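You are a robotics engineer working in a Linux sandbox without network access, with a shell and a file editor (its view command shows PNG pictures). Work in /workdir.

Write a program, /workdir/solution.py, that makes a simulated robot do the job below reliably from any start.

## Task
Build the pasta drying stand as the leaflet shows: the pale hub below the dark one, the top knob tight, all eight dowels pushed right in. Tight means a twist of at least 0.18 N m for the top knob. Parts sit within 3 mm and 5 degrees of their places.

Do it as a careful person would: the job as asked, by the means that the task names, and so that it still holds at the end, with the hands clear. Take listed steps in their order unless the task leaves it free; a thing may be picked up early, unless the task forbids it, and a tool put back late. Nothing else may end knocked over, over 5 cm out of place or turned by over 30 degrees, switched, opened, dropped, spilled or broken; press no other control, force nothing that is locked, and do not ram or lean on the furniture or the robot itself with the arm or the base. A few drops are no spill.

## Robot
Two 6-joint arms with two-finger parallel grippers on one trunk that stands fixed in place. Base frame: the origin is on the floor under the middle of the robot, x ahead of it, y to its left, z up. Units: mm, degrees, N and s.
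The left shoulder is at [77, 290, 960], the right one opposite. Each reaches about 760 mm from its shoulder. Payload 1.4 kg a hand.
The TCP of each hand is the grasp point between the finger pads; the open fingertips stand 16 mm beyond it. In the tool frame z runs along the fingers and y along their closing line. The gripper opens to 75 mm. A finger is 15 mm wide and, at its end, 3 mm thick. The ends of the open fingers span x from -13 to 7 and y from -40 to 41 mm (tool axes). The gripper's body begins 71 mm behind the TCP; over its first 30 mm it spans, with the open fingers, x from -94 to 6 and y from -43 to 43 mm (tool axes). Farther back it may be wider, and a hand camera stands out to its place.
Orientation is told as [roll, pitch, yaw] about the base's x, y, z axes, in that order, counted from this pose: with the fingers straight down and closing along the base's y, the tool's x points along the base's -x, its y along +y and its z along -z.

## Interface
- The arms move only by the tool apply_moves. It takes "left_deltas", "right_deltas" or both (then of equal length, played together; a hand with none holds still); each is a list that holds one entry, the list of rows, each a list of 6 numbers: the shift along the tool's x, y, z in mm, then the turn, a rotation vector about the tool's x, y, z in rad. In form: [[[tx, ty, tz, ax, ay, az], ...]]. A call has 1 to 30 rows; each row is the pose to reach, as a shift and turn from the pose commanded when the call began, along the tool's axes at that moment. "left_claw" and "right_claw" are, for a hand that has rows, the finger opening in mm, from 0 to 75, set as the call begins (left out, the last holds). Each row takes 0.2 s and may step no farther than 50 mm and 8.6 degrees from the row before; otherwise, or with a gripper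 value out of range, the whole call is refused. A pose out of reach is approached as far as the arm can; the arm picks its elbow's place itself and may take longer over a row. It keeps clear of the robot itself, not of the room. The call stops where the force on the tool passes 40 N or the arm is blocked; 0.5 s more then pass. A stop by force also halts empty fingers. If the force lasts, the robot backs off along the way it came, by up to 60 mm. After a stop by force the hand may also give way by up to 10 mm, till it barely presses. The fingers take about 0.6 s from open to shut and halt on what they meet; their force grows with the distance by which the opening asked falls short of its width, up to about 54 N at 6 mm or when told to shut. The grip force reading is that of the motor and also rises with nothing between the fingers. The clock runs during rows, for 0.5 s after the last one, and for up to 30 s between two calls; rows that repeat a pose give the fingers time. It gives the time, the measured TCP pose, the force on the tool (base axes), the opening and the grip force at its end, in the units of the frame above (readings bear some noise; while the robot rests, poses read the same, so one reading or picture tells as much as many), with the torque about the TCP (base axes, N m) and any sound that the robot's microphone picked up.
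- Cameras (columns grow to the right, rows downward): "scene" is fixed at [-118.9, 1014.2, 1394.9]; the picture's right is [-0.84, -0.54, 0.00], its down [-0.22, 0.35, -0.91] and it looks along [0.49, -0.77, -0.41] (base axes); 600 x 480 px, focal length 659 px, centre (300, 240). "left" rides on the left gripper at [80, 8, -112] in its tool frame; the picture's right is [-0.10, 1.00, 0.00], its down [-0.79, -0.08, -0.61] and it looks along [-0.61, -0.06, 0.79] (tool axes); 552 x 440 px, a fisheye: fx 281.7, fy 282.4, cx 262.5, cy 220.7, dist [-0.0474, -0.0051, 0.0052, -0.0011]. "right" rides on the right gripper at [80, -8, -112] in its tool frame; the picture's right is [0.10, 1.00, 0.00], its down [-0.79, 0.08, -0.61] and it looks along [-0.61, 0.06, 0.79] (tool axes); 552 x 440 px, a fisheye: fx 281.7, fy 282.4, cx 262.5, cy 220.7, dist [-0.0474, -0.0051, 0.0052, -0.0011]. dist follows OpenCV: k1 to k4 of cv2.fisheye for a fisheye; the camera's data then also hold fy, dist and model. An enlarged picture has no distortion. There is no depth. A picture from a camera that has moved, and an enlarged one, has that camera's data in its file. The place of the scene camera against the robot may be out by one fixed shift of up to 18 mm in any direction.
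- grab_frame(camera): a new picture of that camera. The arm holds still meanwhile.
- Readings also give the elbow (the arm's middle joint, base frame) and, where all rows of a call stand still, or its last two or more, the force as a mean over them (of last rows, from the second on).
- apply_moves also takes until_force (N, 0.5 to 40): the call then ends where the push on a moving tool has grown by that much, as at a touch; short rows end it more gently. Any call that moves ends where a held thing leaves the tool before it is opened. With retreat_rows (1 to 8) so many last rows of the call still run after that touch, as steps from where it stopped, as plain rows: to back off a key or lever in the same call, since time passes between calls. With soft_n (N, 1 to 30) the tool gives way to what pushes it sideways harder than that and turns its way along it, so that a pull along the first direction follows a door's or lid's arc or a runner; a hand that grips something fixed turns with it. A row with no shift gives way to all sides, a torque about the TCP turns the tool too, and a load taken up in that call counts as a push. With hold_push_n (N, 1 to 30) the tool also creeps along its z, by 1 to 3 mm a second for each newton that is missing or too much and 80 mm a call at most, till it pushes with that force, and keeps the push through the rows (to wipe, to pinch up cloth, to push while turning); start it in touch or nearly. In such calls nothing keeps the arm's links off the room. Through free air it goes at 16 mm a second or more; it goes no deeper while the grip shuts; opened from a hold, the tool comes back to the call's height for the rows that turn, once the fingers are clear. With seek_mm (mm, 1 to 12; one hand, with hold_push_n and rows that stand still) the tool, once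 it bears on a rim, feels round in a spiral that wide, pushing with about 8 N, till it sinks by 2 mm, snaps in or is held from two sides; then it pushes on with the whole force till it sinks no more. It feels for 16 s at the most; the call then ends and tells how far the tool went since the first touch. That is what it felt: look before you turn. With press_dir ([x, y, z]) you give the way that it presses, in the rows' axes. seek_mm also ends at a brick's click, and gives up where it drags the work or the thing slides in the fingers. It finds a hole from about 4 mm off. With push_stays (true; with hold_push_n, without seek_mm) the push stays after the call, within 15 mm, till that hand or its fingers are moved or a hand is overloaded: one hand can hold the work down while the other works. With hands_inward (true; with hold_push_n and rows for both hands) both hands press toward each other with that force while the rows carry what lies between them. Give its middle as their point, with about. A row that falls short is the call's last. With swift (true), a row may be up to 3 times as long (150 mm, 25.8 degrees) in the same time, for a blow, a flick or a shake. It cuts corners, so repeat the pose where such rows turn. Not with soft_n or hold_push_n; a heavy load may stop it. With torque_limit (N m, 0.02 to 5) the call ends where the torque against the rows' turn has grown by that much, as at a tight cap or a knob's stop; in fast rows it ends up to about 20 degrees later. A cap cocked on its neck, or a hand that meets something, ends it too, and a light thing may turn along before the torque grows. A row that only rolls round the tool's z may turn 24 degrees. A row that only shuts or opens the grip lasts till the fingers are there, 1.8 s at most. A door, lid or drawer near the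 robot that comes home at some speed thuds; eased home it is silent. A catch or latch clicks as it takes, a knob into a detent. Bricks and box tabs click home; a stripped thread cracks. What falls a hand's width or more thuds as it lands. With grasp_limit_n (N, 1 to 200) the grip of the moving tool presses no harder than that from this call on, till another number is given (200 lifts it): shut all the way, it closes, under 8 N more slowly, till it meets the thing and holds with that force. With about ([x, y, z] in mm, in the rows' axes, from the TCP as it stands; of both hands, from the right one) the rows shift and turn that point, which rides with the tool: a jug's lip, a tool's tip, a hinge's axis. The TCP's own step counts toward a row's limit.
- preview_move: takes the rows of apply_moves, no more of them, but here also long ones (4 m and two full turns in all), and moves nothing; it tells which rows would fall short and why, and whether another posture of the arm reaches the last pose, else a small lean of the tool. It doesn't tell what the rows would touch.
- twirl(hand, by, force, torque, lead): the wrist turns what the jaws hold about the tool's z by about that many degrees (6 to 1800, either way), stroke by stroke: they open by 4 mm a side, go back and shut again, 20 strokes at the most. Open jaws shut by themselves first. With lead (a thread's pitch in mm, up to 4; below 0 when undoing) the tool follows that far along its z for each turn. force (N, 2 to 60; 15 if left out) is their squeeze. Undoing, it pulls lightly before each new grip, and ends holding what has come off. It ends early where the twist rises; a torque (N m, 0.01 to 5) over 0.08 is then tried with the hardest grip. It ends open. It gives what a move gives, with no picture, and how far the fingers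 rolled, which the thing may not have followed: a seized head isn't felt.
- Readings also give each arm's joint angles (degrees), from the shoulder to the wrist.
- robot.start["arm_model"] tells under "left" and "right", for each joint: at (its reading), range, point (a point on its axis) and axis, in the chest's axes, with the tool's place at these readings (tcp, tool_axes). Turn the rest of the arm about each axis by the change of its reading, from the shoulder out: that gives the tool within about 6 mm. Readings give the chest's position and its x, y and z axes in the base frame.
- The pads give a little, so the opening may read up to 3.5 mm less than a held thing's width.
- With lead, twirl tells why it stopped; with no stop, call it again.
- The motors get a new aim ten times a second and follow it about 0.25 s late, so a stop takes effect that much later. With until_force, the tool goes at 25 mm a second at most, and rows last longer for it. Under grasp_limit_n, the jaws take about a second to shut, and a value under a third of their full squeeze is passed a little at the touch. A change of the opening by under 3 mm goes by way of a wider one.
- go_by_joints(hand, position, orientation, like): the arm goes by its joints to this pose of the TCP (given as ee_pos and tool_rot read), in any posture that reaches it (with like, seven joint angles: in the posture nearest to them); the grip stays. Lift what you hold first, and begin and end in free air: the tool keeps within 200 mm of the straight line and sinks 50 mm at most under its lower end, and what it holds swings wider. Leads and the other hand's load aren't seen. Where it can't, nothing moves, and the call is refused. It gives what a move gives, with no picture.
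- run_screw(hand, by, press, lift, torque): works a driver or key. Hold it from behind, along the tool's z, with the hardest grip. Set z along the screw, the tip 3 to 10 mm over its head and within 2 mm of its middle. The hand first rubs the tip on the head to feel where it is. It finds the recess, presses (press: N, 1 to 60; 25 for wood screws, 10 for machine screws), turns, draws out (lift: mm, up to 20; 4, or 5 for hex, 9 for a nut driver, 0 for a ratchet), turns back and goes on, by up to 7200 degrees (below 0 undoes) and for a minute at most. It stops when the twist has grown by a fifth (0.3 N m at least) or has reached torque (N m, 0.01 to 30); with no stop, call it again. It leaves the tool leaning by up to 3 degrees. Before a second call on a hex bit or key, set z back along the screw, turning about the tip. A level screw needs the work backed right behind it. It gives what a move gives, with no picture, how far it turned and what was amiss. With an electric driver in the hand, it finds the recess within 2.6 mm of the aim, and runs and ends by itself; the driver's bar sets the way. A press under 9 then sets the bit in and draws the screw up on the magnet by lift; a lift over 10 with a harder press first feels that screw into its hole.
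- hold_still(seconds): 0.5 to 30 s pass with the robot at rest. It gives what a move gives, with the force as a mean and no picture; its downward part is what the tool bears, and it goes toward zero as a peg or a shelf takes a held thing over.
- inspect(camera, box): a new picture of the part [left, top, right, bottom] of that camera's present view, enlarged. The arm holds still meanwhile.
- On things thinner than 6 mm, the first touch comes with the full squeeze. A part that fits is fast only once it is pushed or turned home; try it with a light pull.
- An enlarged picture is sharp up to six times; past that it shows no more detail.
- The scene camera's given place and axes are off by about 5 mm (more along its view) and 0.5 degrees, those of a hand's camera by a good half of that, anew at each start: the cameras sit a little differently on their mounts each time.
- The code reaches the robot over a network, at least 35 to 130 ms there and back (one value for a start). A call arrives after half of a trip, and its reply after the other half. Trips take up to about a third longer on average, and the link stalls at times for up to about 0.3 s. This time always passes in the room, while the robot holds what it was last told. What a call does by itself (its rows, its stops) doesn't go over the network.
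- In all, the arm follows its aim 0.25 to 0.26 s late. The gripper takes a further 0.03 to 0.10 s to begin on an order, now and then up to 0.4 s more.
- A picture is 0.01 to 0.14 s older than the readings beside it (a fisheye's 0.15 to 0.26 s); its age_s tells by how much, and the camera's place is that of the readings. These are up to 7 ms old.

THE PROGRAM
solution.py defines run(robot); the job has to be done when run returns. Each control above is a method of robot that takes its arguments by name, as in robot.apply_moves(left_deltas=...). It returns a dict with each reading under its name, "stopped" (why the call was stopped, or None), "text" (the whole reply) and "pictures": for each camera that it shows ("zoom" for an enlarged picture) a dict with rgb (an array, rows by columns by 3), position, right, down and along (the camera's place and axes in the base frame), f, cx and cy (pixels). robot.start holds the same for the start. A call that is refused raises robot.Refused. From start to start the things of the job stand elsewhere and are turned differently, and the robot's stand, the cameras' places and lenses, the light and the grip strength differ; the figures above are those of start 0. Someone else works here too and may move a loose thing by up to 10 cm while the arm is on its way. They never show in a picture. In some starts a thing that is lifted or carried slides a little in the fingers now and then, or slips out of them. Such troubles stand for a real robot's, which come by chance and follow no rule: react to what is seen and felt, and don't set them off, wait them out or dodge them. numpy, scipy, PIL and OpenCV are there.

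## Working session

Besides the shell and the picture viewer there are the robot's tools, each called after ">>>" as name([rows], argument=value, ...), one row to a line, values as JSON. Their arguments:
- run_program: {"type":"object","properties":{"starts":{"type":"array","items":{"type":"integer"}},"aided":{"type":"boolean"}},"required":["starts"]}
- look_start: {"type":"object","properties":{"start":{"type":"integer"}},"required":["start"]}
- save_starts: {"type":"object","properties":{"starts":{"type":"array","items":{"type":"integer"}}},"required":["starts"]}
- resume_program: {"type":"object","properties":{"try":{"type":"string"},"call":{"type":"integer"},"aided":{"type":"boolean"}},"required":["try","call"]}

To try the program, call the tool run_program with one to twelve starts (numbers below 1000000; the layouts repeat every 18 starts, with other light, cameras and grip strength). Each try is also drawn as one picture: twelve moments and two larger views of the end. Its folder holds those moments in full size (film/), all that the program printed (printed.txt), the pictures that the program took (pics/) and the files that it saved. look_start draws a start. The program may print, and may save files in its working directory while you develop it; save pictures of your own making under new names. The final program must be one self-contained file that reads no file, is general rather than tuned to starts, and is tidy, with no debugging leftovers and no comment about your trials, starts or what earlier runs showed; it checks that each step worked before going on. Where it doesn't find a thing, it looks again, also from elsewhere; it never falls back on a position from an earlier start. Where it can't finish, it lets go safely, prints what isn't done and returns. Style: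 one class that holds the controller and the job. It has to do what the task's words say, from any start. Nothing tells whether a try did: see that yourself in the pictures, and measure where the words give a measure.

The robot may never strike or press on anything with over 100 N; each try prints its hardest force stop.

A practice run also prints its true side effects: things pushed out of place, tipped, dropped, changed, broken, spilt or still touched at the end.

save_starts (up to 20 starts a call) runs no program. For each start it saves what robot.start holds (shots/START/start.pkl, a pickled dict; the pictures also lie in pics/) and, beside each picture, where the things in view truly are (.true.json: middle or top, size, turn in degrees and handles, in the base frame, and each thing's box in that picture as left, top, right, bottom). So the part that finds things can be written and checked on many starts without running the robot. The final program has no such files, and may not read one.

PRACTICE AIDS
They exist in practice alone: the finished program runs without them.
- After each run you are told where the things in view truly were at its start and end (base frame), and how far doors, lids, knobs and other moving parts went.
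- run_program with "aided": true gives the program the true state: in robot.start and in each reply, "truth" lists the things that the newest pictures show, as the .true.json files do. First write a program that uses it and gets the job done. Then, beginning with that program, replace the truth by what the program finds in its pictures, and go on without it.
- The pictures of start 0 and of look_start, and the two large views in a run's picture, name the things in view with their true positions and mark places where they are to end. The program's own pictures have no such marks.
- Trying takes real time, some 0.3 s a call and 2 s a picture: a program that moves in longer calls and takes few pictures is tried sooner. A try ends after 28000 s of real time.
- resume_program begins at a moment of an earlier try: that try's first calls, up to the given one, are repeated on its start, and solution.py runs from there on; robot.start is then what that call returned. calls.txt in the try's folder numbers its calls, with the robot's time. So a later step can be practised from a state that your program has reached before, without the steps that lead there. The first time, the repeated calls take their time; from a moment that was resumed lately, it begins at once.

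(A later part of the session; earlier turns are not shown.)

```bash
cd /workdir; ls; wc -l src/*.py dev/*.py; ls runs
```

```text
dev
old
pics
runs
shots
solution.py
src
start0
v
  168 src/a_space.py
  211 src/b_shapes.py
  393 src/c_vision.py
  192 src/d_sense.py
   12 dev/a3.py
   26 dev/exp1.py
   47 dev/exp2.py
   45 dev/exp3.py
   14 dev/exp4.py
   88 dev/geo.py
   37 dev/geofit.py
   92 dev/kin.py
   19 dev/kin0.py
   20 dev/lay.py
   12 dev/t1.py
   24 dev/t10.py
   15 dev/t11.py
   32 dev/t2.py
   24 dev/t3.py
   34 dev/t4.py
   28 dev/t5.py
   28 dev/t6.py
   28 dev/t7.py
   38 dev/util.py
  344 dev/vis.py
 1971 total
002_start2
003_start8
004_start8
005_start3
005_start8
006_start12
006_start3
006_start5
006_start8
007_start8
008_start3
008_start8
009_start3
009_start8
010_start3
010_start8
011_start0
011_start1
011_start10
011_start14
011_start15
011_start17
011_start4
011_start6
```

```bash
cd /workdir; cat src/a_space.py src/b_shapes.py
```

```text
"""Builds the pasta drying stand of the leaflet with two arms and their hand cameras.

Units are mm, degrees and N. Poses are 4 x 4 matrices; most helpers also take stacks of them.
"""
import itertools

import cv2
import numpy as np
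from scipy.linalg import block_diag
from scipy.spatial import ConvexHull
from scipy.spatial.transform import Rotation

TABLE = 740.0
EYE = np.eye(4)


# ---------------------------------------------------------------- poses

def pose(rotation, position):
    m = np.zeros(np.broadcast_shapes(np.shape(rotation)[:-2], np.shape(position)[:-1]) + (4, 4))
    m[..., :3, :3], m[..., :3, 3], m[..., 3, 3] = rotation, position, 1.0
    return m


def shift(x=0.0, y=0.0, z=0.0):
    return pose(EYE[:3, :3], np.stack(np.broadcast_arrays(x, y, z), -1))


def rot(axis, degrees):
    c, s = np.cos(np.radians(degrees)), np.sin(np.radians(degrees))
    i, j = ((1, 2), (2, 0), (0, 1))["xyz".index(axis)]
    m = np.tile(EYE, np.shape(c) + (1, 1))
    m[..., i, i], m[..., j, j], m[..., i, j], m[..., j, i] = c, c, -s, s
    return m


def inv(m):
    back = m[..., :3, :3].swapaxes(-1, -2)
    return pose(back, -(back @ m[..., :3, 3:])[..., 0])


def carry(m, points):
    return np.asarray(points, float) @ m[..., :3, :3].swapaxes(-1, -2) + (
        m[..., None, :3, 3] if np.ndim(points) > 1 else m[..., :3, 3])


def twist(m):
    """A pose as a shift and a rotation vector (rad)."""
    return np.concatenate([m[..., :3, 3], Rotation.from_matrix(m[..., :3, :3]).as_rotvec()], -1)


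def untwist(v):
    return pose(Rotation.from_rotvec(v[..., 3:]).as_matrix(), v[..., :3])


def adjoint(m):
    r, (x, y, z) = m[:3, :3], m[:3, 3]
    a = np.zeros((6, 6))
    a[:3, :3], a[3:, 3:], a[:3, 3:] = r, r, np.array([[0, -z, y], [z, 0, -x], [-y, x, 0]]) @ r
    return a


def between(a, b, shares):
    """Poses on the straight way from a to b."""
    return a @ untwist(np.asarray(shares, float)[..., None] * twist(inv(a) @ b))


def apart(a, b):
    """The distance and the angle between two poses."""
    step = twist(inv(a) @ b)
    return np.linalg.norm(step[..., :3], axis=-1), np.degrees(np.linalg.norm(step[..., 3:], axis=-1))


def angle(a, b):
    return np.degrees(np.arccos(np.clip(dot(unit(a), unit(b)), -1, 1)))


def unit(v):
    v = np.asarray(v, float)
    return v / np.maximum(np.linalg.norm(v, axis=-1, keepdims=True), 1e-12)


def dot(a, b):
    return (a * b).sum(-1)


def grid(*axes):
    """All combinations of the given values, as one flat array for each axis."""
    return [a.ravel() for a in np.meshgrid(*axes, indexing="ij")]


def spread(mm, degrees):
    """Standard deviations of a pose along and about its own axes."""
    return np.r_[np.broadcast_to(mm, 3), np.radians(np.broadcast_to(degrees, 3))]


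# ---------------------------------------------------------------- arm kinematics

SIDE = {"left": -1.0, "right": 1.0}
DOWN = pose(np.diag([-1.0, 1.0, -1.0]), [0, 0, 0])
FLANGE = pose([[0, 0, 1], [0, 1, 0], [-1, 0, 0]], [166.3, 0, -44])
JOINT_LOW = np.array([-100.0, -60.0, 16.0, -88.0, 8.0, -118.0])
JOINT_HIGH = np.array([100.0, 118.0, 165.0, 88.0, 172.0, 118.0])


def pointing(yaw, tilt, roll=0.0):
    """A tool rolled about its fingers, then tilted from straight down toward the heading `yaw`."""
    return rot("z", yaw) @ rot("y", -np.asarray(tilt)) @ rot("z", roll) @ DOWN


def links(hand, q):
    """The frames of the six joints and of the tool."""
    s, q = SIDE[hand], np.moveaxis(q, -1, 0)
    steps = (shift(60, -300 * s, 960) @ rot("z", s * q[0]), shift(20) @ rot("y", q[1]),
             shift(z=264) @ rot("y", q[2] - 90), shift(245, 0, 60) @ rot("y", q[3]),
             shift(74) @ rot("z", -s * (q[4] - 90)), rot("x", s * q[5]), FLANGE)
    return list(itertools.accumulate(steps, np.matmul))


def forward(hand, q):
    return links(hand, q)[-1]


def inverse(hand, tool):
    """The joint angles for a tool pose, NaN where it is out of reach."""
    s, flange = SIDE[hand], tool @ inv(FLANGE)
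    x, y, z = np.moveaxis(flange[..., :3, 3] - [60, -300 * s, 960], -1, 0)
    heading = np.degrees(np.arctan2(y, x))
    r = rot("z", -heading) @ flange
    pitch, yaw = np.arctan2(-r[..., 2, 0], r[..., 0, 0]), np.arcsin(np.clip(r[..., 1, 0], -1, 1))
    roll = np.arctan2(-r[..., 1, 2], r[..., 1, 1])
    u, v = np.hypot(x, y) - 20 - 74 * np.cos(pitch), z + 74 * np.sin(pitch)
    upper, fore, span = 264.0, np.hypot(245, 60), np.hypot(u, v)
    span = np.where((span > 30) & (span < upper + fore - 0.01), span, np.nan)
    shoulder = np.arctan2(u, v) - np.arccos((upper ** 2 + span ** 2 - fore ** 2) / (2 * upper * span))
    elbow = np.pi + np.arctan2(60, 245) - np.arccos((upper ** 2 + fore ** 2 - span ** 2) / (2 * upper * fore))
    return np.degrees(np.stack([s * np.radians(heading), shoulder, elbow, pitch - shoulder - elbow + np.pi / 2,
                                np.pi / 2 - s * yaw, s * roll], -1))


def leeway(q):
    """How many degrees the joints are from their nearest limit."""
    return np.nan_to_num(np.minimum(q - JOINT_LOW, JOINT_HIGH - q), nan=-99.0).min(-1)


def joint_axes(hand, frames):
    s = SIDE[hand]
    return np.stack([sign * f[..., :3, i] for f, i, sign in zip(frames, (2, 1, 1, 1, 2, 0), (s, 1, 1, 1, -s, s))], -2)


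def joint_slopes(hand, q):
    """How the tool moves, in its own axes, for a degree of each joint."""
    frames = links(hand, q)
    axes, tool = joint_axes(hand, frames), frames[-1]
    arms = tool[:3, 3] - np.array([f[:3, 3] for f in frames[:6]])
    return np.radians(np.c_[np.cross(axes, arms) @ tool[:3, :3], axes @ tool[:3, :3]].T)


def joint_loads(hand, q):
    """The torque (N m) that the arm's weight puts on each joint."""
    frames = links(hand, q)
    axes, loads = joint_axes(hand, frames), np.zeros(np.shape(q))
    masses = ([0, 0, 132], 1.3), ([122, 0, 55], 1.0), ([55, 0, 40], 0.45), ([5, 0, 0], 0.4), ([70, 0, 0], 0.7)
    for link, (centre, mass) in enumerate(masses, 1):
        for j in range(link + 1):
            arm = carry(frames[link], centre) - frames[j][..., :3, 3]
            loads[..., j] += dot(np.cross(arm, [0, 0, -9.81e-3 * mass]), axes[..., j, :])
    return loads
from a_space import *


# ---------------------------------------------------------------- colours

TABLE_RGB = np.array([78.6, 95.0, 111.0])
# Hue (degrees, in the plane of log red/green and log blue/green) and the saturation from which a colour counts.
COLOURS = {"wood": (-58, 0.13), "dark": (-42, 0.10), "green": (-151, 0.2), "red": (-6, 0.4), "blue": (140, 0.36),
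           "white": (0, -1), "steel": (0, -1), "hand": (0, -1), "table": (140, 0.06)}
HUES = np.array(list(COLOURS.values()), np.float32)
INDEX = {name: i for i, name in enumerate(COLOURS)}


def likeness(rgb, colour):
    """How well pixels match a colour (its INDEX), from 0 to 1."""
    green = rgb[..., 1] + 3
    a, b = np.log((rgb[..., 0] + 3) / green), np.log((rgb[..., 2] + 3) / green)
    hue, least = np.radians(HUES[colour, 0]), HUES[colour, 1]
    along, across = a * np.cos(hue) + b * np.sin(hue), b * np.cos(hue) - a * np.sin(hue)
    off = np.square(across / (0.08 + 0.35 * np.abs(along)))
    tinted = np.clip((along - least) / 0.1, 0, 1) * np.exp(-np.minimum(off * off, 30))
    bright = np.clip((green - 70) / 40, 0, 1)
    shade = np.where(colour == INDEX["hand"], 1 - bright, bright)
    return np.where(least > 0, tinted, np.exp(-np.minimum(np.square((a * a + b * b) / 0.15 ** 2), 30)) * shade)


# ---------------------------------------------------------------- shapes

def polygon(radius, sides, phase=0.0):
    a = np.radians(phase + 360.0 / sides * np.arange(sides))
    return radius * np.c_[np.cos(a), np.sin(a)]


def rectangle(width, height):
    return np.array([[1, 1], [-1, 1], [-1, -1], [1, -1]]) * [width / 2, height / 2]


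class Shape:
    """A part as points along its rounded edges (for the cameras), convex solids and a filling of balls."""
    CORNER, RIM, FLANK = range(3)

    def __init__(self, colour, step=2.0):
        self.colour, self.step = colour, step
        self.rows, self.solids, self.corners, self.balls = np.zeros((0, 15)), [], [], np.zeros((0, 4))

    def paint(self, colour):
        self.colour = colour
        return self

    def fill(self, radius, x=0.0, y=0.0, z=0.0):
        centres = np.transpose(grid(x, y, z))
        self.balls = np.vstack([self.balls, np.c_[centres, np.full(len(centres), radius)]])
        return self

    def add(self, at, centre, tangent, n1, n2, radius, kind):
        vectors = [np.broadcast_to(v, centre.shape) @ at[:3, :3].T for v in (tangent, n1, n2)]
        extra = np.tile([radius, kind, INDEX[self.colour]], (len(centre), 1))
        self.rows = np.vstack([self.rows, np.hstack([carry(at, centre), *vectors, extra])])

    def line(self, at, a, b, n1, n2, radius, kind):
        a, b, n1, n2 = (np.asarray(v, float) for v in (a, b, n1, n2))
        length = np.linalg.norm(b - a)
        along = np.linspace(1.2 / length, 1 - 1.2 / length, max(int(length / self.step), 4))[:, None]
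        inset = radius * (n1 + n2) / (1 + n1 @ n2) if kind == self.CORNER else 0
        self.add(at, a + along * (b - a) - inset, unit(b - a), n1, n2, radius, kind)

    def hull(self, points, inset=0.0):
        planes = np.unique(ConvexHull(points).equations.round(4), axis=0)
        self.solids.append(np.c_[planes[:, :3], -planes[:, 3] - inset])
        self.corners.append(np.asarray(points, float))
        return self

    def solid(self, outline, z0, z1, at=EYE, inset=0.0):
        return self.hull(carry(at, np.vstack([np.c_[outline, np.full(len(outline), z)] for z in (z0, z1)])), inset)

    def prism(self, outline, z0, z1, bevel=0.5, at=EYE, convex=True):
        outline = np.asarray(outline, float)
        d = unit(np.roll(outline, -1, 0) - outline)
        for i, (a, b) in enumerate(zip(outline, np.roll(outline, -1, 0))):
            n, before = [d[i, 1], -d[i, 0], 0], [d[i - 1, 1], -d[i - 1, 0], 0]
            self.line(at, [*a, z0], [*b, z0], n, [0, 0, -1], bevel, self.CORNER)
            self.line(at, [*a, z1], [*b, z1], n, [0, 0, 1], bevel, self.CORNER)
            self.line(at, [*a, z0], [*a, z1], n, before, bevel, self.CORNER)
        return self.solid(outline, z0, z1, at, 0.3 * bevel) if convex else self

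    def circle(self, radius):
        ring = polygon(1.0, max(int(6.3 * radius / self.step), 28))
        return np.c_[ring, np.zeros(len(ring))], np.c_[-ring[:, 1], ring[:, 0], np.zeros(len(ring))]

    def cylinder(self, radius, z0, z1, bevels=(0.4, 0.4)):
        out, tangent = self.circle(radius)
        for z, up, bevel in ((z0, -1, bevels[0]), (z1, 1, bevels[1])):
            self.add(EYE, out * (radius - bevel) + [0, 0, z - up * bevel], tangent, out, [0, 0, up], bevel, self.CORNER)
        ends = [0, 0, z0 + bevels[0]], [0, 0, z1 - bevels[1]]
        for a, b in (ends, ends[::-1]):
            self.line(EYE, a, b, [0, 0, 0], [0, 0, 0], radius, self.FLANK)
        return self.solid(polygon(radius, 12), z0 + bevels[0] / 3, z1 - bevels[1] / 3)

    def round_hole(self, radius, at):
        out, tangent = self.circle(radius)
        self.add(at, out * radius, tangent, [0, 0, 1], -out, 0.0, self.RIM)
        return self

    def square_hole(self, width, at):
        corners = np.c_[rectangle(width, width), np.zeros(4)]
        for a, b in zip(corners, np.roll(corners, -1, 0)):
            self.line(at, a, b, [0, 0, 1], -unit(a + b), 0.0, self.RIM)
        return self

    def bore(self, width, height):
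        return self.square_hole(width, shift(z=height / 2)).square_hole(width, rot("x", 180) @ shift(z=height / 2))

    def outline(self, eye):
        """The edge points that face an eye: places, tangents, the way out of the material, colours and kinds.

        The kind is 0 on the outline, 1 on a crease between two faces in sight and 2 on a hole's rim."""
        centre, tangent, n1, n2 = (self.rows[:, i:i + 3] for i in (0, 3, 6, 9))
        radius, kind = self.rows[:, 12], self.rows[:, 13]
        ray = eye - centre
        across = ray - dot(ray, tangent)[:, None] * tangent
        side = unit(np.cross(tangent, ray))
        a, b = dot(unit(ray), n1), dot(unit(ray), n2)
        corner, rim, flank = (kind == k for k in (self.CORNER, self.RIM, self.FLANK))
        side *= np.where(dot(side, np.where(rim[:, None], n2, n1 + n2)) < 0, -1, 1)[:, None]
        crease = corner & (a > 0) & (b > 0)
        near = (radius / np.maximum(np.linalg.norm(across, axis=1), radius + 1e-6))[:, None]
        out = np.where(crease[:, None], unit(n1 + n2), side * np.sqrt(1 - near ** 2) + unit(across) * near)
        keep = flank | rim & (a > 0.15) | corner & (np.maximum(a, b) > 0) & ~(
            crease & ((radius > 1.6) | (np.minimum(a, b) < 0.08)))
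        points = centre + radius[:, None] * out
        return points[keep], tangent[keep], side[keep], self.rows[keep, 14].astype(int), (crease + 2 * rim)[keep]

    def hides(self, points, eye, margin=-0.1):
        """Which of the points lie behind the solids, grown by a margin, as seen from an eye."""
        hidden = np.zeros(len(points), bool)
        for planes in self.solids:
            start = points @ planes[:, :3].T - planes[:, 3] - margin
            end = planes[:, :3] @ eye - planes[:, 3] - margin
            if (end < 0).all() or ((end > 0) & (start.min(0) > 0)).any():
                continue
            cut = start / np.where(np.abs(start - end) < 1e-9, 1e-9, start - end)
            enter = np.where(start > 0, np.where(end > 0, 2.0, cut), 0.0).max(1)
            leave = np.where((start <= 0) & (end > 0), cut, 1.0).min(1)
            hidden |= enter < leave
        return hidden

    def distance(self, points):
        """A lower bound for the points' distance from the solids."""
        return np.min([(points @ planes[:, :3].T - planes[:, 3]).max(-1) for planes in self.solids], 0)


def bar(notch_up):
    at = rot("x", 90 if notch_up else -90)
    shape = Shape("wood").prism([[-130, -15], [130, -15], [130, 15], [22.35, 15], [22.35, 0], [-22.35, 0],
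                                 [-22.35, 15], [-130, 15]], -22, 22, 0.5, at, convex=False)
    for x, y, width, height in ((0, -7.5, 260, 15), (76.2, 0, 107.6, 30), (-76.2, 0, 107.6, 30)):
        shape.solid(rectangle(width, height) + [x, y], -22, 22, at)
    return shape.square_hole(18.65, shift(z=0 if notch_up else 15)).fill(15, np.linspace(-118, 118, 13), (-10, 10))


def hub(colour, phase):
    shape = Shape(colour, 1.5).prism(polygon(28 / np.cos(np.pi / 8), 8, 22.5), -14, 14, 0.4).bore(14.5, 28)
    for k in range(4):
        shape.round_hole(5.32, rot("z", phase + 90 * k) @ shift(28) @ rot("y", 90))
    return shape.fill(14, (-12, 12), (-12, 12))


def finger(side):
    """Sections of a finger: place along the tool, back edge, inner and outer face."""
    sections = ((16, -2.95, 0, 3.45), (-11.23, -29.2, 1.17, 8.16), (-40, -54, 3.05, 20.1), (-55, -94, 3, 25),
                (-66, -94, 3, 25))
    rings = [np.array([[6.4, side * inner, z], [6.4, side * outer, z], [back, side * outer, z], [back, side * inner, z]])
             for z, back, inner, outer in sections]
    shape = Shape("hand", 1.5)
    for k, (a, b) in enumerate(zip(rings, rings[1:])):
        shape.hull(np.vstack([a, b]))
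        normals = [unit(np.cross(b[j] - a[j], a[(j + 1) % 4] - a[j])) * side for j in range(4)]
        for j in (0, 1, 3) if k < 2 else ():
            shape.line(EYE, a[j], b[j], normals[j], normals[j - 1], 0.3, Shape.CORNER)
        if k == 0:
            shape.line(EYE, a[0] - [0, side * 0.7, 0], a[1] + [0, side * 0.7, 0], normals[0], [0, 0, 1], 0.3,
                       Shape.CORNER)
    for radius, x, y, z in ((2, (-1, 4.5), 1.8, 14), (2.7, (-11, -4, 3.7), 3, 4), (3.6, (-25, -12, 3), 4.6, -11),
                            (6, (-35, -17, 0), 8, -25), (9, (-45, -24, -3), 11.5, -40),
                            (11, (-83, -57, -31, -5), 14, -59)):
        shape.fill(radius, x, side * y, z)
    return shape


SHAPES = {
    "foot": bar(True).round_hole(4.3, shift(105, 0, 15)),
    "cross": bar(False),
    "post": Shape("wood").prism(rectangle(18, 18), -28.5, 0, 0.8).prism(rectangle(26, 26), 0, 160, 1.7)
    .prism(rectangle(14, 14), 160, 265).paint("steel").cylinder(2.8, 265, 279.5)
    .fill(9, z=-19.5).fill(13, z=np.linspace(13, 147, 8)).fill(7, z=np.linspace(170, 272, 9)),
    "rod": Shape("wood").cylinder(4, -70, 30).paint("blue").cylinder(8, 30, 70, (1.5, 4))
    .fill(4, z=np.linspace(-66, 26, 9)).fill(8, z=(38, 50, 62)),
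    "block": Shape("wood").prism(rectangle(50, 50), -15, 15).round_hole(4.75, shift(z=15)),
    "pale": hub("wood", 45),
    "dark": hub("dark", 0),
    "spacer": Shape("green", 1.5).cylinder(15.78, -20, 20).bore(14.5, 40).fill(15.8, z=(-4, 4)),
    "disc": Shape("white", 1.5).cylinder(23, -5, 5).bore(14.5, 10).fill(5, (-14, 0, 14), (-14, 0, 14)),
    "knob": Shape("red", 1.5).cylinder(12, 0, 17, (1, 0.1)).cylinder(16.9, 17, 31, (0.5, 5)).fill(15.5, z=15.5),
    "dowel": Shape("wood").cylinder(5, -80, 80, (1.4, 1.4)).fill(5, z=np.linspace(-75, 75, 13)),
    "finger+": finger(1),
    "finger-": finger(-1),
    "palm": Shape("hand").solid(rectangle(95, 94), -85, -63, shift(-42)).solid(polygon(29, 10), -195, -80, shift(-44))
    .solid(rectangle(30, 30), -135, -108, shift(88))
    .fill(12, (-78, -44, -6), (-36, 0, 36), -76).fill(31, -44, 0, (-105, -140, -175))
    .fill(19, 83, 0, -120).fill(12, (0, 25, 50), 0, -130),
}
```

```bash
cd /workdir; cat src/c_vision.py
```

```text
from b_shapes import *


# ---------------------------------------------------------------- what is known of the scene

class Body:
    """A frame that rides on its parent."""

    def __init__(self, name, local=EYE, parent=None):
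        self.name, self.shape, self.local, self.parent, self.slot = name, SHAPES.get(name), local, parent, None

    @property
    def world(self):
        return self.local if self.parent is None else self.parent.world @ self.local

    def chain(self):
        return [self] + (self.parent.chain() if self.parent else [])

    def slopes(self):
        return np.eye(6)

    def nudge(self, step):
        self.local = self.local @ untwist(step)


class Arm(Body):
    """The frame of a tool: where the motors say it is, put right by what the cameras have taught."""
    # Joint offsets, give under load, passing play, place of the arm's foot, place of the tool.
    DOUBT = np.r_[[2.0] * 6, [0.4] * 6, [0.13] * 6, spread(2.0, 0.3), spread(1.0, 0.4)]
    PLAY = slice(12, 18)

    def __init__(self, hand):
        super().__init__(hand)
        self.errors, self.joints, self.reading, self.command = np.zeros(len(self.DOUBT)), None, EYE, EYE
        self.camera, self.held, self.gains, self.balanced = Body("camera", parent=self), None, np.ones(3), False
        self.fingers = [Body(name, parent=self) for name in ("finger+", "finger-")]
        self.parts = self.fingers + [Body("palm", parent=self)]
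        self.root = shift(60, -300 * SIDE[hand], 900)

    def true_pose(self, q):
        offset, give, play, foot, tool = self.errors.reshape(5, 6)
        fading = np.exp(-np.abs(q - self.joints).max(-1, keepdims=True) / 25)
        bent = forward(self.name, q + offset + give * joint_loads(self.name, q) + play * fading)
        return self.root @ untwist(foot) @ inv(self.root) @ bent @ untwist(tool)

    def joints_for(self, tool):
        """The motors' angles that truly bring the tool to a pose."""
        wanted = tool @ inv(self.local) @ forward(self.name, self.joints)
        q = inverse(self.name, tool)
        q = np.where(np.isnan(q), inverse(self.name, wanted), q)
        for _ in range(3):
            q = inverse(self.name, tool @ inv(self.true_pose(q)) @ forward(self.name, q))
        return q

    def slopes(self):
        joints = joint_slopes(self.name, self.joints)
        return np.hstack([joints, joints * joint_loads(self.name, self.joints), joints,
                          adjoint(inv(self.local) @ self.root), np.eye(6)])

    def nudge(self, step):
        self.errors = self.errors + step
        self.local = self.true_pose(self.joints) @ inv(forward(self.name, self.joints)) @ self.reading


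class Belief:
    """A Kalman filter over the arms' errors and the poses of cameras and things."""

    def __init__(self):
        self.members, self.cov = [], np.zeros((0, 0))

    def enlist(self, body, doubt):
        body.slot = slice(len(self.cov), len(self.cov) + len(doubt))
        self.members.append(body)
        self.cov = block_diag(self.cov, np.diag(np.square(doubt)))
        return body

    def save(self):
        return self.cov.copy(), [(body, dict(vars(body))) for body in self.members]

    def load(self, saved):
        self.cov, self.members = saved[0].copy(), [body for body, _ in saved[1]]
        for body, fields in saved[1]:
            vars(body).update(fields)

    def slopes(self, body, seen_from=None):
        """How a body moves in its own axes, against the room or another body, with each entry of the state."""
        slopes, back = np.zeros((6, len(self.cov))), inv(body.world)
        for frames, sign in ((body.chain(), 1), (seen_from.chain() if seen_from else [], -1)):
            for frame in frames:
                if frame.slot:
                    slopes[:, frame.slot] += sign * adjoint(back @ frame.world) @ frame.slopes()
        return slopes

    def doubt(self, body, seen_from=None, at=EYE):
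        """Standard deviations (mm and degrees) of a frame on a body."""
        slopes = adjoint(inv(at)) @ self.slopes(body, seen_from)
        return np.sqrt(np.abs(np.diag(slopes @ self.cov @ slopes.T))) / spread(1, 1)

    def loosen(self, body, doubt, at=EYE):
        slopes = adjoint(at) * doubt
        self.cov[body.slot, body.slot] += slopes @ slopes.T

    def reset(self, body, parent, local, doubt):
        body.parent, body.local = parent, local
        self.cov[body.slot], self.cov[:, body.slot] = 0.0, 0.0
        self.loosen(body, doubt)

    def hang(self, body, parent):
        """Lets a body ride on another one from now on."""
        change = np.eye(len(self.cov))
        change[body.slot] = self.slopes(body, parent)
        self.cov = change @ self.cov @ change.T
        body.parent, body.local = parent, inv(parent.world) @ body.world if parent else body.world

    def follow(self, arm, reading, joints):
        """Takes in a new reading of an arm; the farther it went, the less is known of its play."""
        moved = 99.0 if arm.joints is None else np.abs(joints - arm.joints).max()
        fading, play = np.exp(-moved / 25), np.arange(len(self.cov))[arm.slot][Arm.PLAY]
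        self.cov[play] *= fading
        self.cov[:, play] *= fading
        self.cov[play, play] += (1 - fading ** 2) * Arm.DOUBT[Arm.PLAY] ** 2 + (min(moved / 0.3, 1) * 0.07) ** 2
        step = np.zeros(len(arm.errors))
        step[Arm.PLAY] = (fading - 1) * arm.errors[Arm.PLAY]
        arm.reading, arm.joints = reading, joints
        arm.nudge(step)

    def nudge(self, step):
        for body in self.members:
            if step[body.slot].any():
                body.nudge(step[body.slot])

    def tell(self, body, parent, local, doubt):
        """Takes in that a body stands at a pose against another one."""
        slopes = self.slopes(body, parent)
        off = twist(inv(body.world) @ (parent.world if parent else EYE) @ local)
        gain = np.linalg.solve(slopes @ self.cov @ slopes.T + np.diag(np.square(doubt)), slopes @ self.cov).T
        self.nudge(gain @ off)
        self.cov = self.cov - gain @ slopes @ self.cov

    def align(self, view, bodies, blockers, reach):
        """Shifts the belief so that the bodies' outline, moved as a whole by up to `reach` mm, covers their colours."""
        edges = [view.edges(body, blockers, 200) for body in bodies]
        points, _, side, colour, kind = (np.concatenate(column) for column in zip(*edges))
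        if (kind == 0).sum() < 12:
            return
        points, side, colour = points[kind == 0], side[kind == 0], colour[kind == 0]
        offset, scale = view.best_shift(points, side, colour, reach)
        middle = points.mean(0)
        to_middle = adjoint(inv(view.camera.world @ shift(*middle)) @ bodies[0].world)[:3]
        slopes = view.slopes(middle[None])[0] @ to_middle @ self.slopes(bodies[0], view.camera)
        self.nudge(self.cov @ slopes.T @ np.linalg.solve(slopes @ self.cov @ slopes.T + np.eye(2) * scale ** 2, offset))

    def fit(self, views, bodies, blockers, reaches):
        """Moves the belief until the bodies' edges lie on those in the views.

        Gives the Match of each body."""
        total, sightings, gain = np.zeros(len(self.cov)), [], None
        for reach in reaches:
            sightings = [s for view in views for body in bodies if (s := Sighting(view, body, blockers, reach)).count > 5]
            if not sightings:
                return {body: Match() for body in bodies}
            slopes = np.vstack([self.slopes(s.body, s.view.camera) for s in sightings])
            prior = slopes @ self.cov @ slopes.T + np.diag(np.tile(spread(0.06, 0.04), len(sightings)) ** 2)
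            now = moved = slopes @ total
            for width in (4, 3, 2, 2, 2):
                normal, pull = zip(*(s.equations(m, width) for s, m in zip(sightings, (moved - now).reshape(-1, 6))))
                normal = block_diag(*normal)
                gain = np.linalg.inv(np.eye(len(prior)) + normal @ prior)
                force = gain @ (np.concatenate(pull) + normal @ now)
                moved = prior @ force
            step = self.cov @ slopes.T @ force - total
            self.nudge(step)
            total += step
        cross = self.cov @ slopes.T
        self.cov = self.cov - cross @ gain @ normal @ cross.T
        self.cov = (self.cov + self.cov.T) / 2
        self.sightings = sightings
        return {body: Match([s for s in sightings if s.body is body]) for body in bodies}


class Match:
    """How well a body was met: the shares of its outline, of its least met side and of its holes' rims."""

    def __init__(self, sightings=()):
        self.share = self.weakest = self.holes = self.count = 0.0
        if sightings:
            met, kind = (np.concatenate(column) for column in zip(*((s.met(), s.kind) for s in sightings)))
            self.share, self.holes = (met[kind == k].sum() / max((kind == k).sum(), 1) for k in (0, 2))
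            self.count, self.weakest = met[kind != 1].sum(), max(s.weakest() for s in sightings)


class Sighting:
    """How far the edges in one view lie from where a body's edges are expected."""

    def __init__(self, view, body, blockers, reach):
        self.view, self.body, self.edges = view, body, view.edges(body, blockers)
        points, self.kind, self.count = self.edges[0], self.edges[4], len(self.edges[0])
        if self.count > 5:
            self.offset, self.weight, normal, self.scale = view.measure(self.edges, reach)
            self.slopes = np.c_[normal, np.cross(points, normal)] @ adjoint(inv(view.camera.world) @ body.world)
            self.noise = np.hypot(np.hypot(0.12, 0.35 / self.scale), reach / 8)

    def equations(self, moved, width):
        self.left = self.offset - self.slopes @ moved
        weight = self.weight / (1 + (self.left / (width * self.noise)) ** 2) ** 2 / (12 * self.noise ** 2)
        return (self.slopes.T * weight) @ self.slopes, (self.slopes.T * weight) @ self.offset

    def met(self):
        return (np.abs(self.left) < np.hypot(0.35, 0.8 / self.scale)) & (self.weight > 0.1)

    def weakest(self):
        outline = self.kind == 0
        normal, met = self.slopes[outline, :3], self.met()[outline]
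        ray = unit(carry(inv(self.body.world) @ self.view.camera.world, [0, 0, 0]))
        normal = unit(normal - dot(normal, ray)[:, None] * ray)
        slack = np.eye(3) * 0.7 + np.outer(ray, ray) * len(normal)
        return np.linalg.eigvals(np.linalg.solve(normal.T @ normal + slack, normal[met].T @ normal[met] + slack)).real.min()


# ---------------------------------------------------------------- pictures

CELL = 3.0
MAP_X, MAP_Y = np.arange(130, 880, CELL), np.arange(-690, 690, CELL)


def camera_pose(picture):
    u, _, v = np.linalg.svd(np.c_[picture["right"], picture["down"], picture["along"]])
    return pose(u @ v, picture["position"])


class View:
    """One picture, taken by the camera that the body `camera` stands for."""

    def __init__(self, picture, camera, gains=np.ones(3)):
        self.camera, self.picture = camera, picture
        self.focal = np.array([picture["f"], picture.get("fy", picture["f"])])
        self.centre = np.array([picture["cx"], picture["cy"]]) - 0.5
        self.dist = picture.get("dist") if picture.get("model") == "fisheye" else None
        self.levels = [cv2.GaussianBlur((picture["rgb"] * gains).astype(np.float32), (0, 0), 0.7)]
        self.size = np.array(picture["rgb"].shape[1::-1])

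    def project(self, points):
        """Pixels of points given in the camera's axes."""
        if self.dist is None:
            return points[:, :2] / np.maximum(points[:, 2:], 1.0) * self.focal + self.centre
        r = np.maximum(np.hypot(points[:, 0], points[:, 1]), 1e-9)
        off_axis = np.arctan2(r, points[:, 2])
        bent = off_axis * np.polyval(np.r_[self.dist[::-1], 1], np.minimum(off_axis, 1.4) ** 2)
        return points[:, :2] * (bent / r)[:, None] * self.focal + self.centre

    def slopes(self, points):
        here = self.project(points)
        return np.stack([self.project(points + 0.01 * e) - here for e in np.eye(3)], -1) / 0.01

    def pixels(self, world_points):
        return self.project(carry(inv(self.camera.world), world_points))

    def contains(self, pixels, border=2.0):
        inside = ((pixels > border) & (pixels < self.size - 1 - border)).all(-1)
        if self.dist is not None:
            inside &= np.linalg.norm((pixels - self.centre) / self.focal, axis=-1) < 0.98
        return inside

    def level(self, level):
        while len(self.levels) <= level:
            self.levels.append(cv2.pyrDown(self.levels[-1]))
        return self.levels[level]

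    def sample(self, pixels, level=0):
        return cv2.remap(self.level(level), (pixels / 2 ** level).astype(np.float32), None, cv2.INTER_LINEAR,
                         borderMode=cv2.BORDER_REPLICATE)

    def from_above(self, height):
        """The picture laid out on the map of the table at a height, and where it has something to show."""
        pixels = self.pixels(np.transpose(grid(MAP_X, MAP_Y, height))).reshape(len(MAP_X), len(MAP_Y), 2)
        return self.sample(pixels), self.contains(pixels)

    def white_balance(self):
        """Gains that give the table its known colour, or None if too little of it shows."""
        rgb, inside = self.from_above(TABLE)
        rgb = rgb[inside & (rgb[..., 2] > 1.1 * rgb[..., 0]) & (rgb[..., 2] > 45)]
        if len(rgb) < 500:
            return None
        return TABLE_RGB / np.median(rgb, 0)

    def edges(self, body, blockers, limit=500):
        """The body's edge points that the view should show, in the camera's axes."""
        to_camera = inv(self.camera.world) @ body.world
        eye = inv(to_camera)[:3, 3]
        points, tangent, side, colour, kind = body.shape.outline(eye)
        seen = carry(to_camera, points)
        keep = np.flatnonzero((seen[:, 2] > 20) & self.contains(self.project(seen)))
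        keep = keep[(np.arange(len(keep)) % (len(keep) // limit + 1) == 0) | (kind[keep] == 2)]
        lifted = points + unit(eye - points) * 0.6 + side * 0.15
        for other in [body] + [b for b in blockers if b is not body]:
            if len(keep):
                m = inv(other.world) @ body.world
                keep = keep[~other.shape.hides(carry(m, lifted[keep]), carry(m, eye))]
        turn = to_camera[:3, :3].T
        return seen[keep], tangent[keep] @ turn, side[keep] @ turn, colour[keep], kind[keep]

    def measure(self, edges, reach):
        """Looks across each edge point for the edge in the picture, within about `reach` mm.

        Gives how far off it lies (mm), its weight, the direction of that offset and the pixels per mm."""
        points, tangent, side, colour, kind = edges
        here, slopes, crease = self.project(points), self.slopes(points), kind == 1
        along = unit(np.einsum("nij,nj->ni", slopes, tangent))
        across = np.c_[-along[:, 1], along[:, 0]]
        gradient = np.einsum("ni,nij->nj", across, slopes)
        flip = np.where(dot(gradient, side) < 0, -1, 1)[:, None]
        across, gradient = across * flip, gradient * flip
        scale = np.linalg.norm(gradient, axis=1)
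        stride = max(np.median(scale) * reach / 9, 0.7)
        level = int(np.clip(np.log2(stride / 0.9), 0, 4))
        steps = np.arange(-14, 15) * stride
        line = here[:, None] + steps[:, None] * across[:, None]
        profile = sum(self.sample(line + along[:, None] * k * 1.5 * 2 ** level, level) for k in (-1, 0, 1)) / 3
        rise = np.linalg.norm(profile[:, 2:] - profile[:, :-2], axis=2)
        contrast = rise / (profile[:, 1:-1].mean(2) + 20)
        before, mid, after = rise[:, 1:-3], rise[:, 2:-2], rise[:, 3:-1]
        peak = (mid >= before) & (mid > after) & self.contains(line[:, 3:-3])
        bend = np.minimum(before + after - 2 * mid, -1e-6)
        offset = (steps[3:-3] + stride * np.clip((before - after) / (2 * bend), -0.5, 0.5)) / scale[:, None]
        like = likeness(profile, colour[:, None])
        inner = np.maximum(like[:, :-6], like[:, 1:-5])
        inner = np.where(crease[:, None], inner * np.maximum(like[:, 6:], like[:, 5:-1]), inner)
        strength = np.sqrt(np.clip((contrast[:, 2:-2] - 0.03) / 0.2, 0, 1)) * inner * peak
        span = np.maximum(reach, 2.5 / scale)
        best = np.arange(len(points)), (strength * np.exp(-(offset / span[:, None]) ** 2 * 1.5)).argmax(1)
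        return offset[best], strength[best] * np.where(crease, 0.5, 1), gradient / scale[:, None], scale

    def on_table(self, body, blockers):
        """The share of a body's outline that has the table behind it."""
        points, _, side, _, kind = self.edges(body, blockers)
        if not (kind == 0).any():
            return 0.0
        outside = self.project((points + side * (2 + points[:, 2:] / 150))[kind == 0])
        return np.mean(likeness(self.sample(outside[:, None]), INDEX["table"]) > 0.2)

    def best_shift(self, points, side, colour, reach):
        """The shift in pixels that lays an outline round its colours, and the pixels per mm there."""
        here = self.project(points)
        outward = self.project(points + side) - here
        scale = np.median(np.linalg.norm(outward, axis=1))
        level = int(np.clip(np.log2(scale * reach / 14), 0, 4))
        picture = self.level(level)
        maps = np.zeros((len(COLOURS), *picture.shape[:2]), np.float32)
        for c in np.unique(colour):
            maps[c] = likeness(picture, c)
        span = int(scale * reach / 2 ** level) + 1
        shifts = np.transpose(grid(*[np.arange(-span, span + 1)] * 2))
        score = np.zeros(len(shifts))
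        for sign in (1, -1):
            at = np.rint(here / 2 ** level - sign * unit(outward) * max(1.5, 1.5 * scale / 2 ** level))
            at = np.clip(at.astype(int)[:, None] + shifts, 0, np.array(picture.shape[1::-1]) - 1)
            score += sign * maps[colour[:, None], at[..., 1], at[..., 0]].mean(0)
        return shifts[(score * (1 - 0.15 * dot(shifts, shifts) / span ** 2)).argmax()] * 2 ** level, scale

    def spot(self, shape, colour, rest, heights, yaws, skip, most=3):
        """Places on the table, best first, where a shape in its resting pose would explain a patch of its colour."""
        layers = [self.from_above(TABLE + height) for height in heights]
        patch = np.min([likeness(rgb, INDEX[colour]) * inside for rgb, inside in layers], 0).astype(np.float32)
        patch[skip] = 0
        if patch.sum() < 15:
            return []
        size = int(np.linalg.norm(carry(rest, np.vstack(shape.corners))[:, :2], axis=1).max() / CELL) + 5
        x, y, width, height = cv2.boundingRect((patch > 0.3).astype(np.uint8))
        patch = patch[y:y + height, x:x + width]
        if not patch.size:
            return []
        scores = []
        for yaw in yaws:
            inside = footprint(shape, rot("z", yaw) @ rest, (2 * size + 1,) * 2, [-size * CELL] * 2)
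            ring = cv2.dilate(inside, np.ones((7, 7))) - cv2.dilate(inside, np.ones((3, 3)))
            kernel = inside / inside.sum() - ring / ring.sum()
            scores.append(cv2.filter2D(patch, -1, kernel, borderType=cv2.BORDER_CONSTANT))
        best, turn, found = np.max(scores, 0), np.argmax(scores, 0), []
        while len(found) < most and best.max() > 0.45:
            i, j = np.unravel_index(best.argmax(), best.shape)
            found.append(shift(MAP_X[i + y], MAP_Y[j + x], TABLE) @ rot("z", yaws[turn[i, j]]) @ rest)
            taken = footprint(shape, found[-1], best.shape, [MAP_X[y], MAP_Y[x]])
            best[cv2.dilate(taken, np.ones((9, 9))) > 0] = 0
        return found


def footprint(shape, at, size=(len(MAP_X), len(MAP_Y)), origin=(MAP_X[0], MAP_Y[0])):
    """The cells of a map that a shape covers."""
    cells = np.zeros(size, np.float32)
    for corners in shape.corners:
        outline = (carry(at, corners)[:, :2] - origin)[:, ::-1] / CELL
        cv2.fillConvexPoly(cells, cv2.convexHull(np.rint(outline * 16).astype(np.int32)), 1.0, shift=4)
    return cells
```

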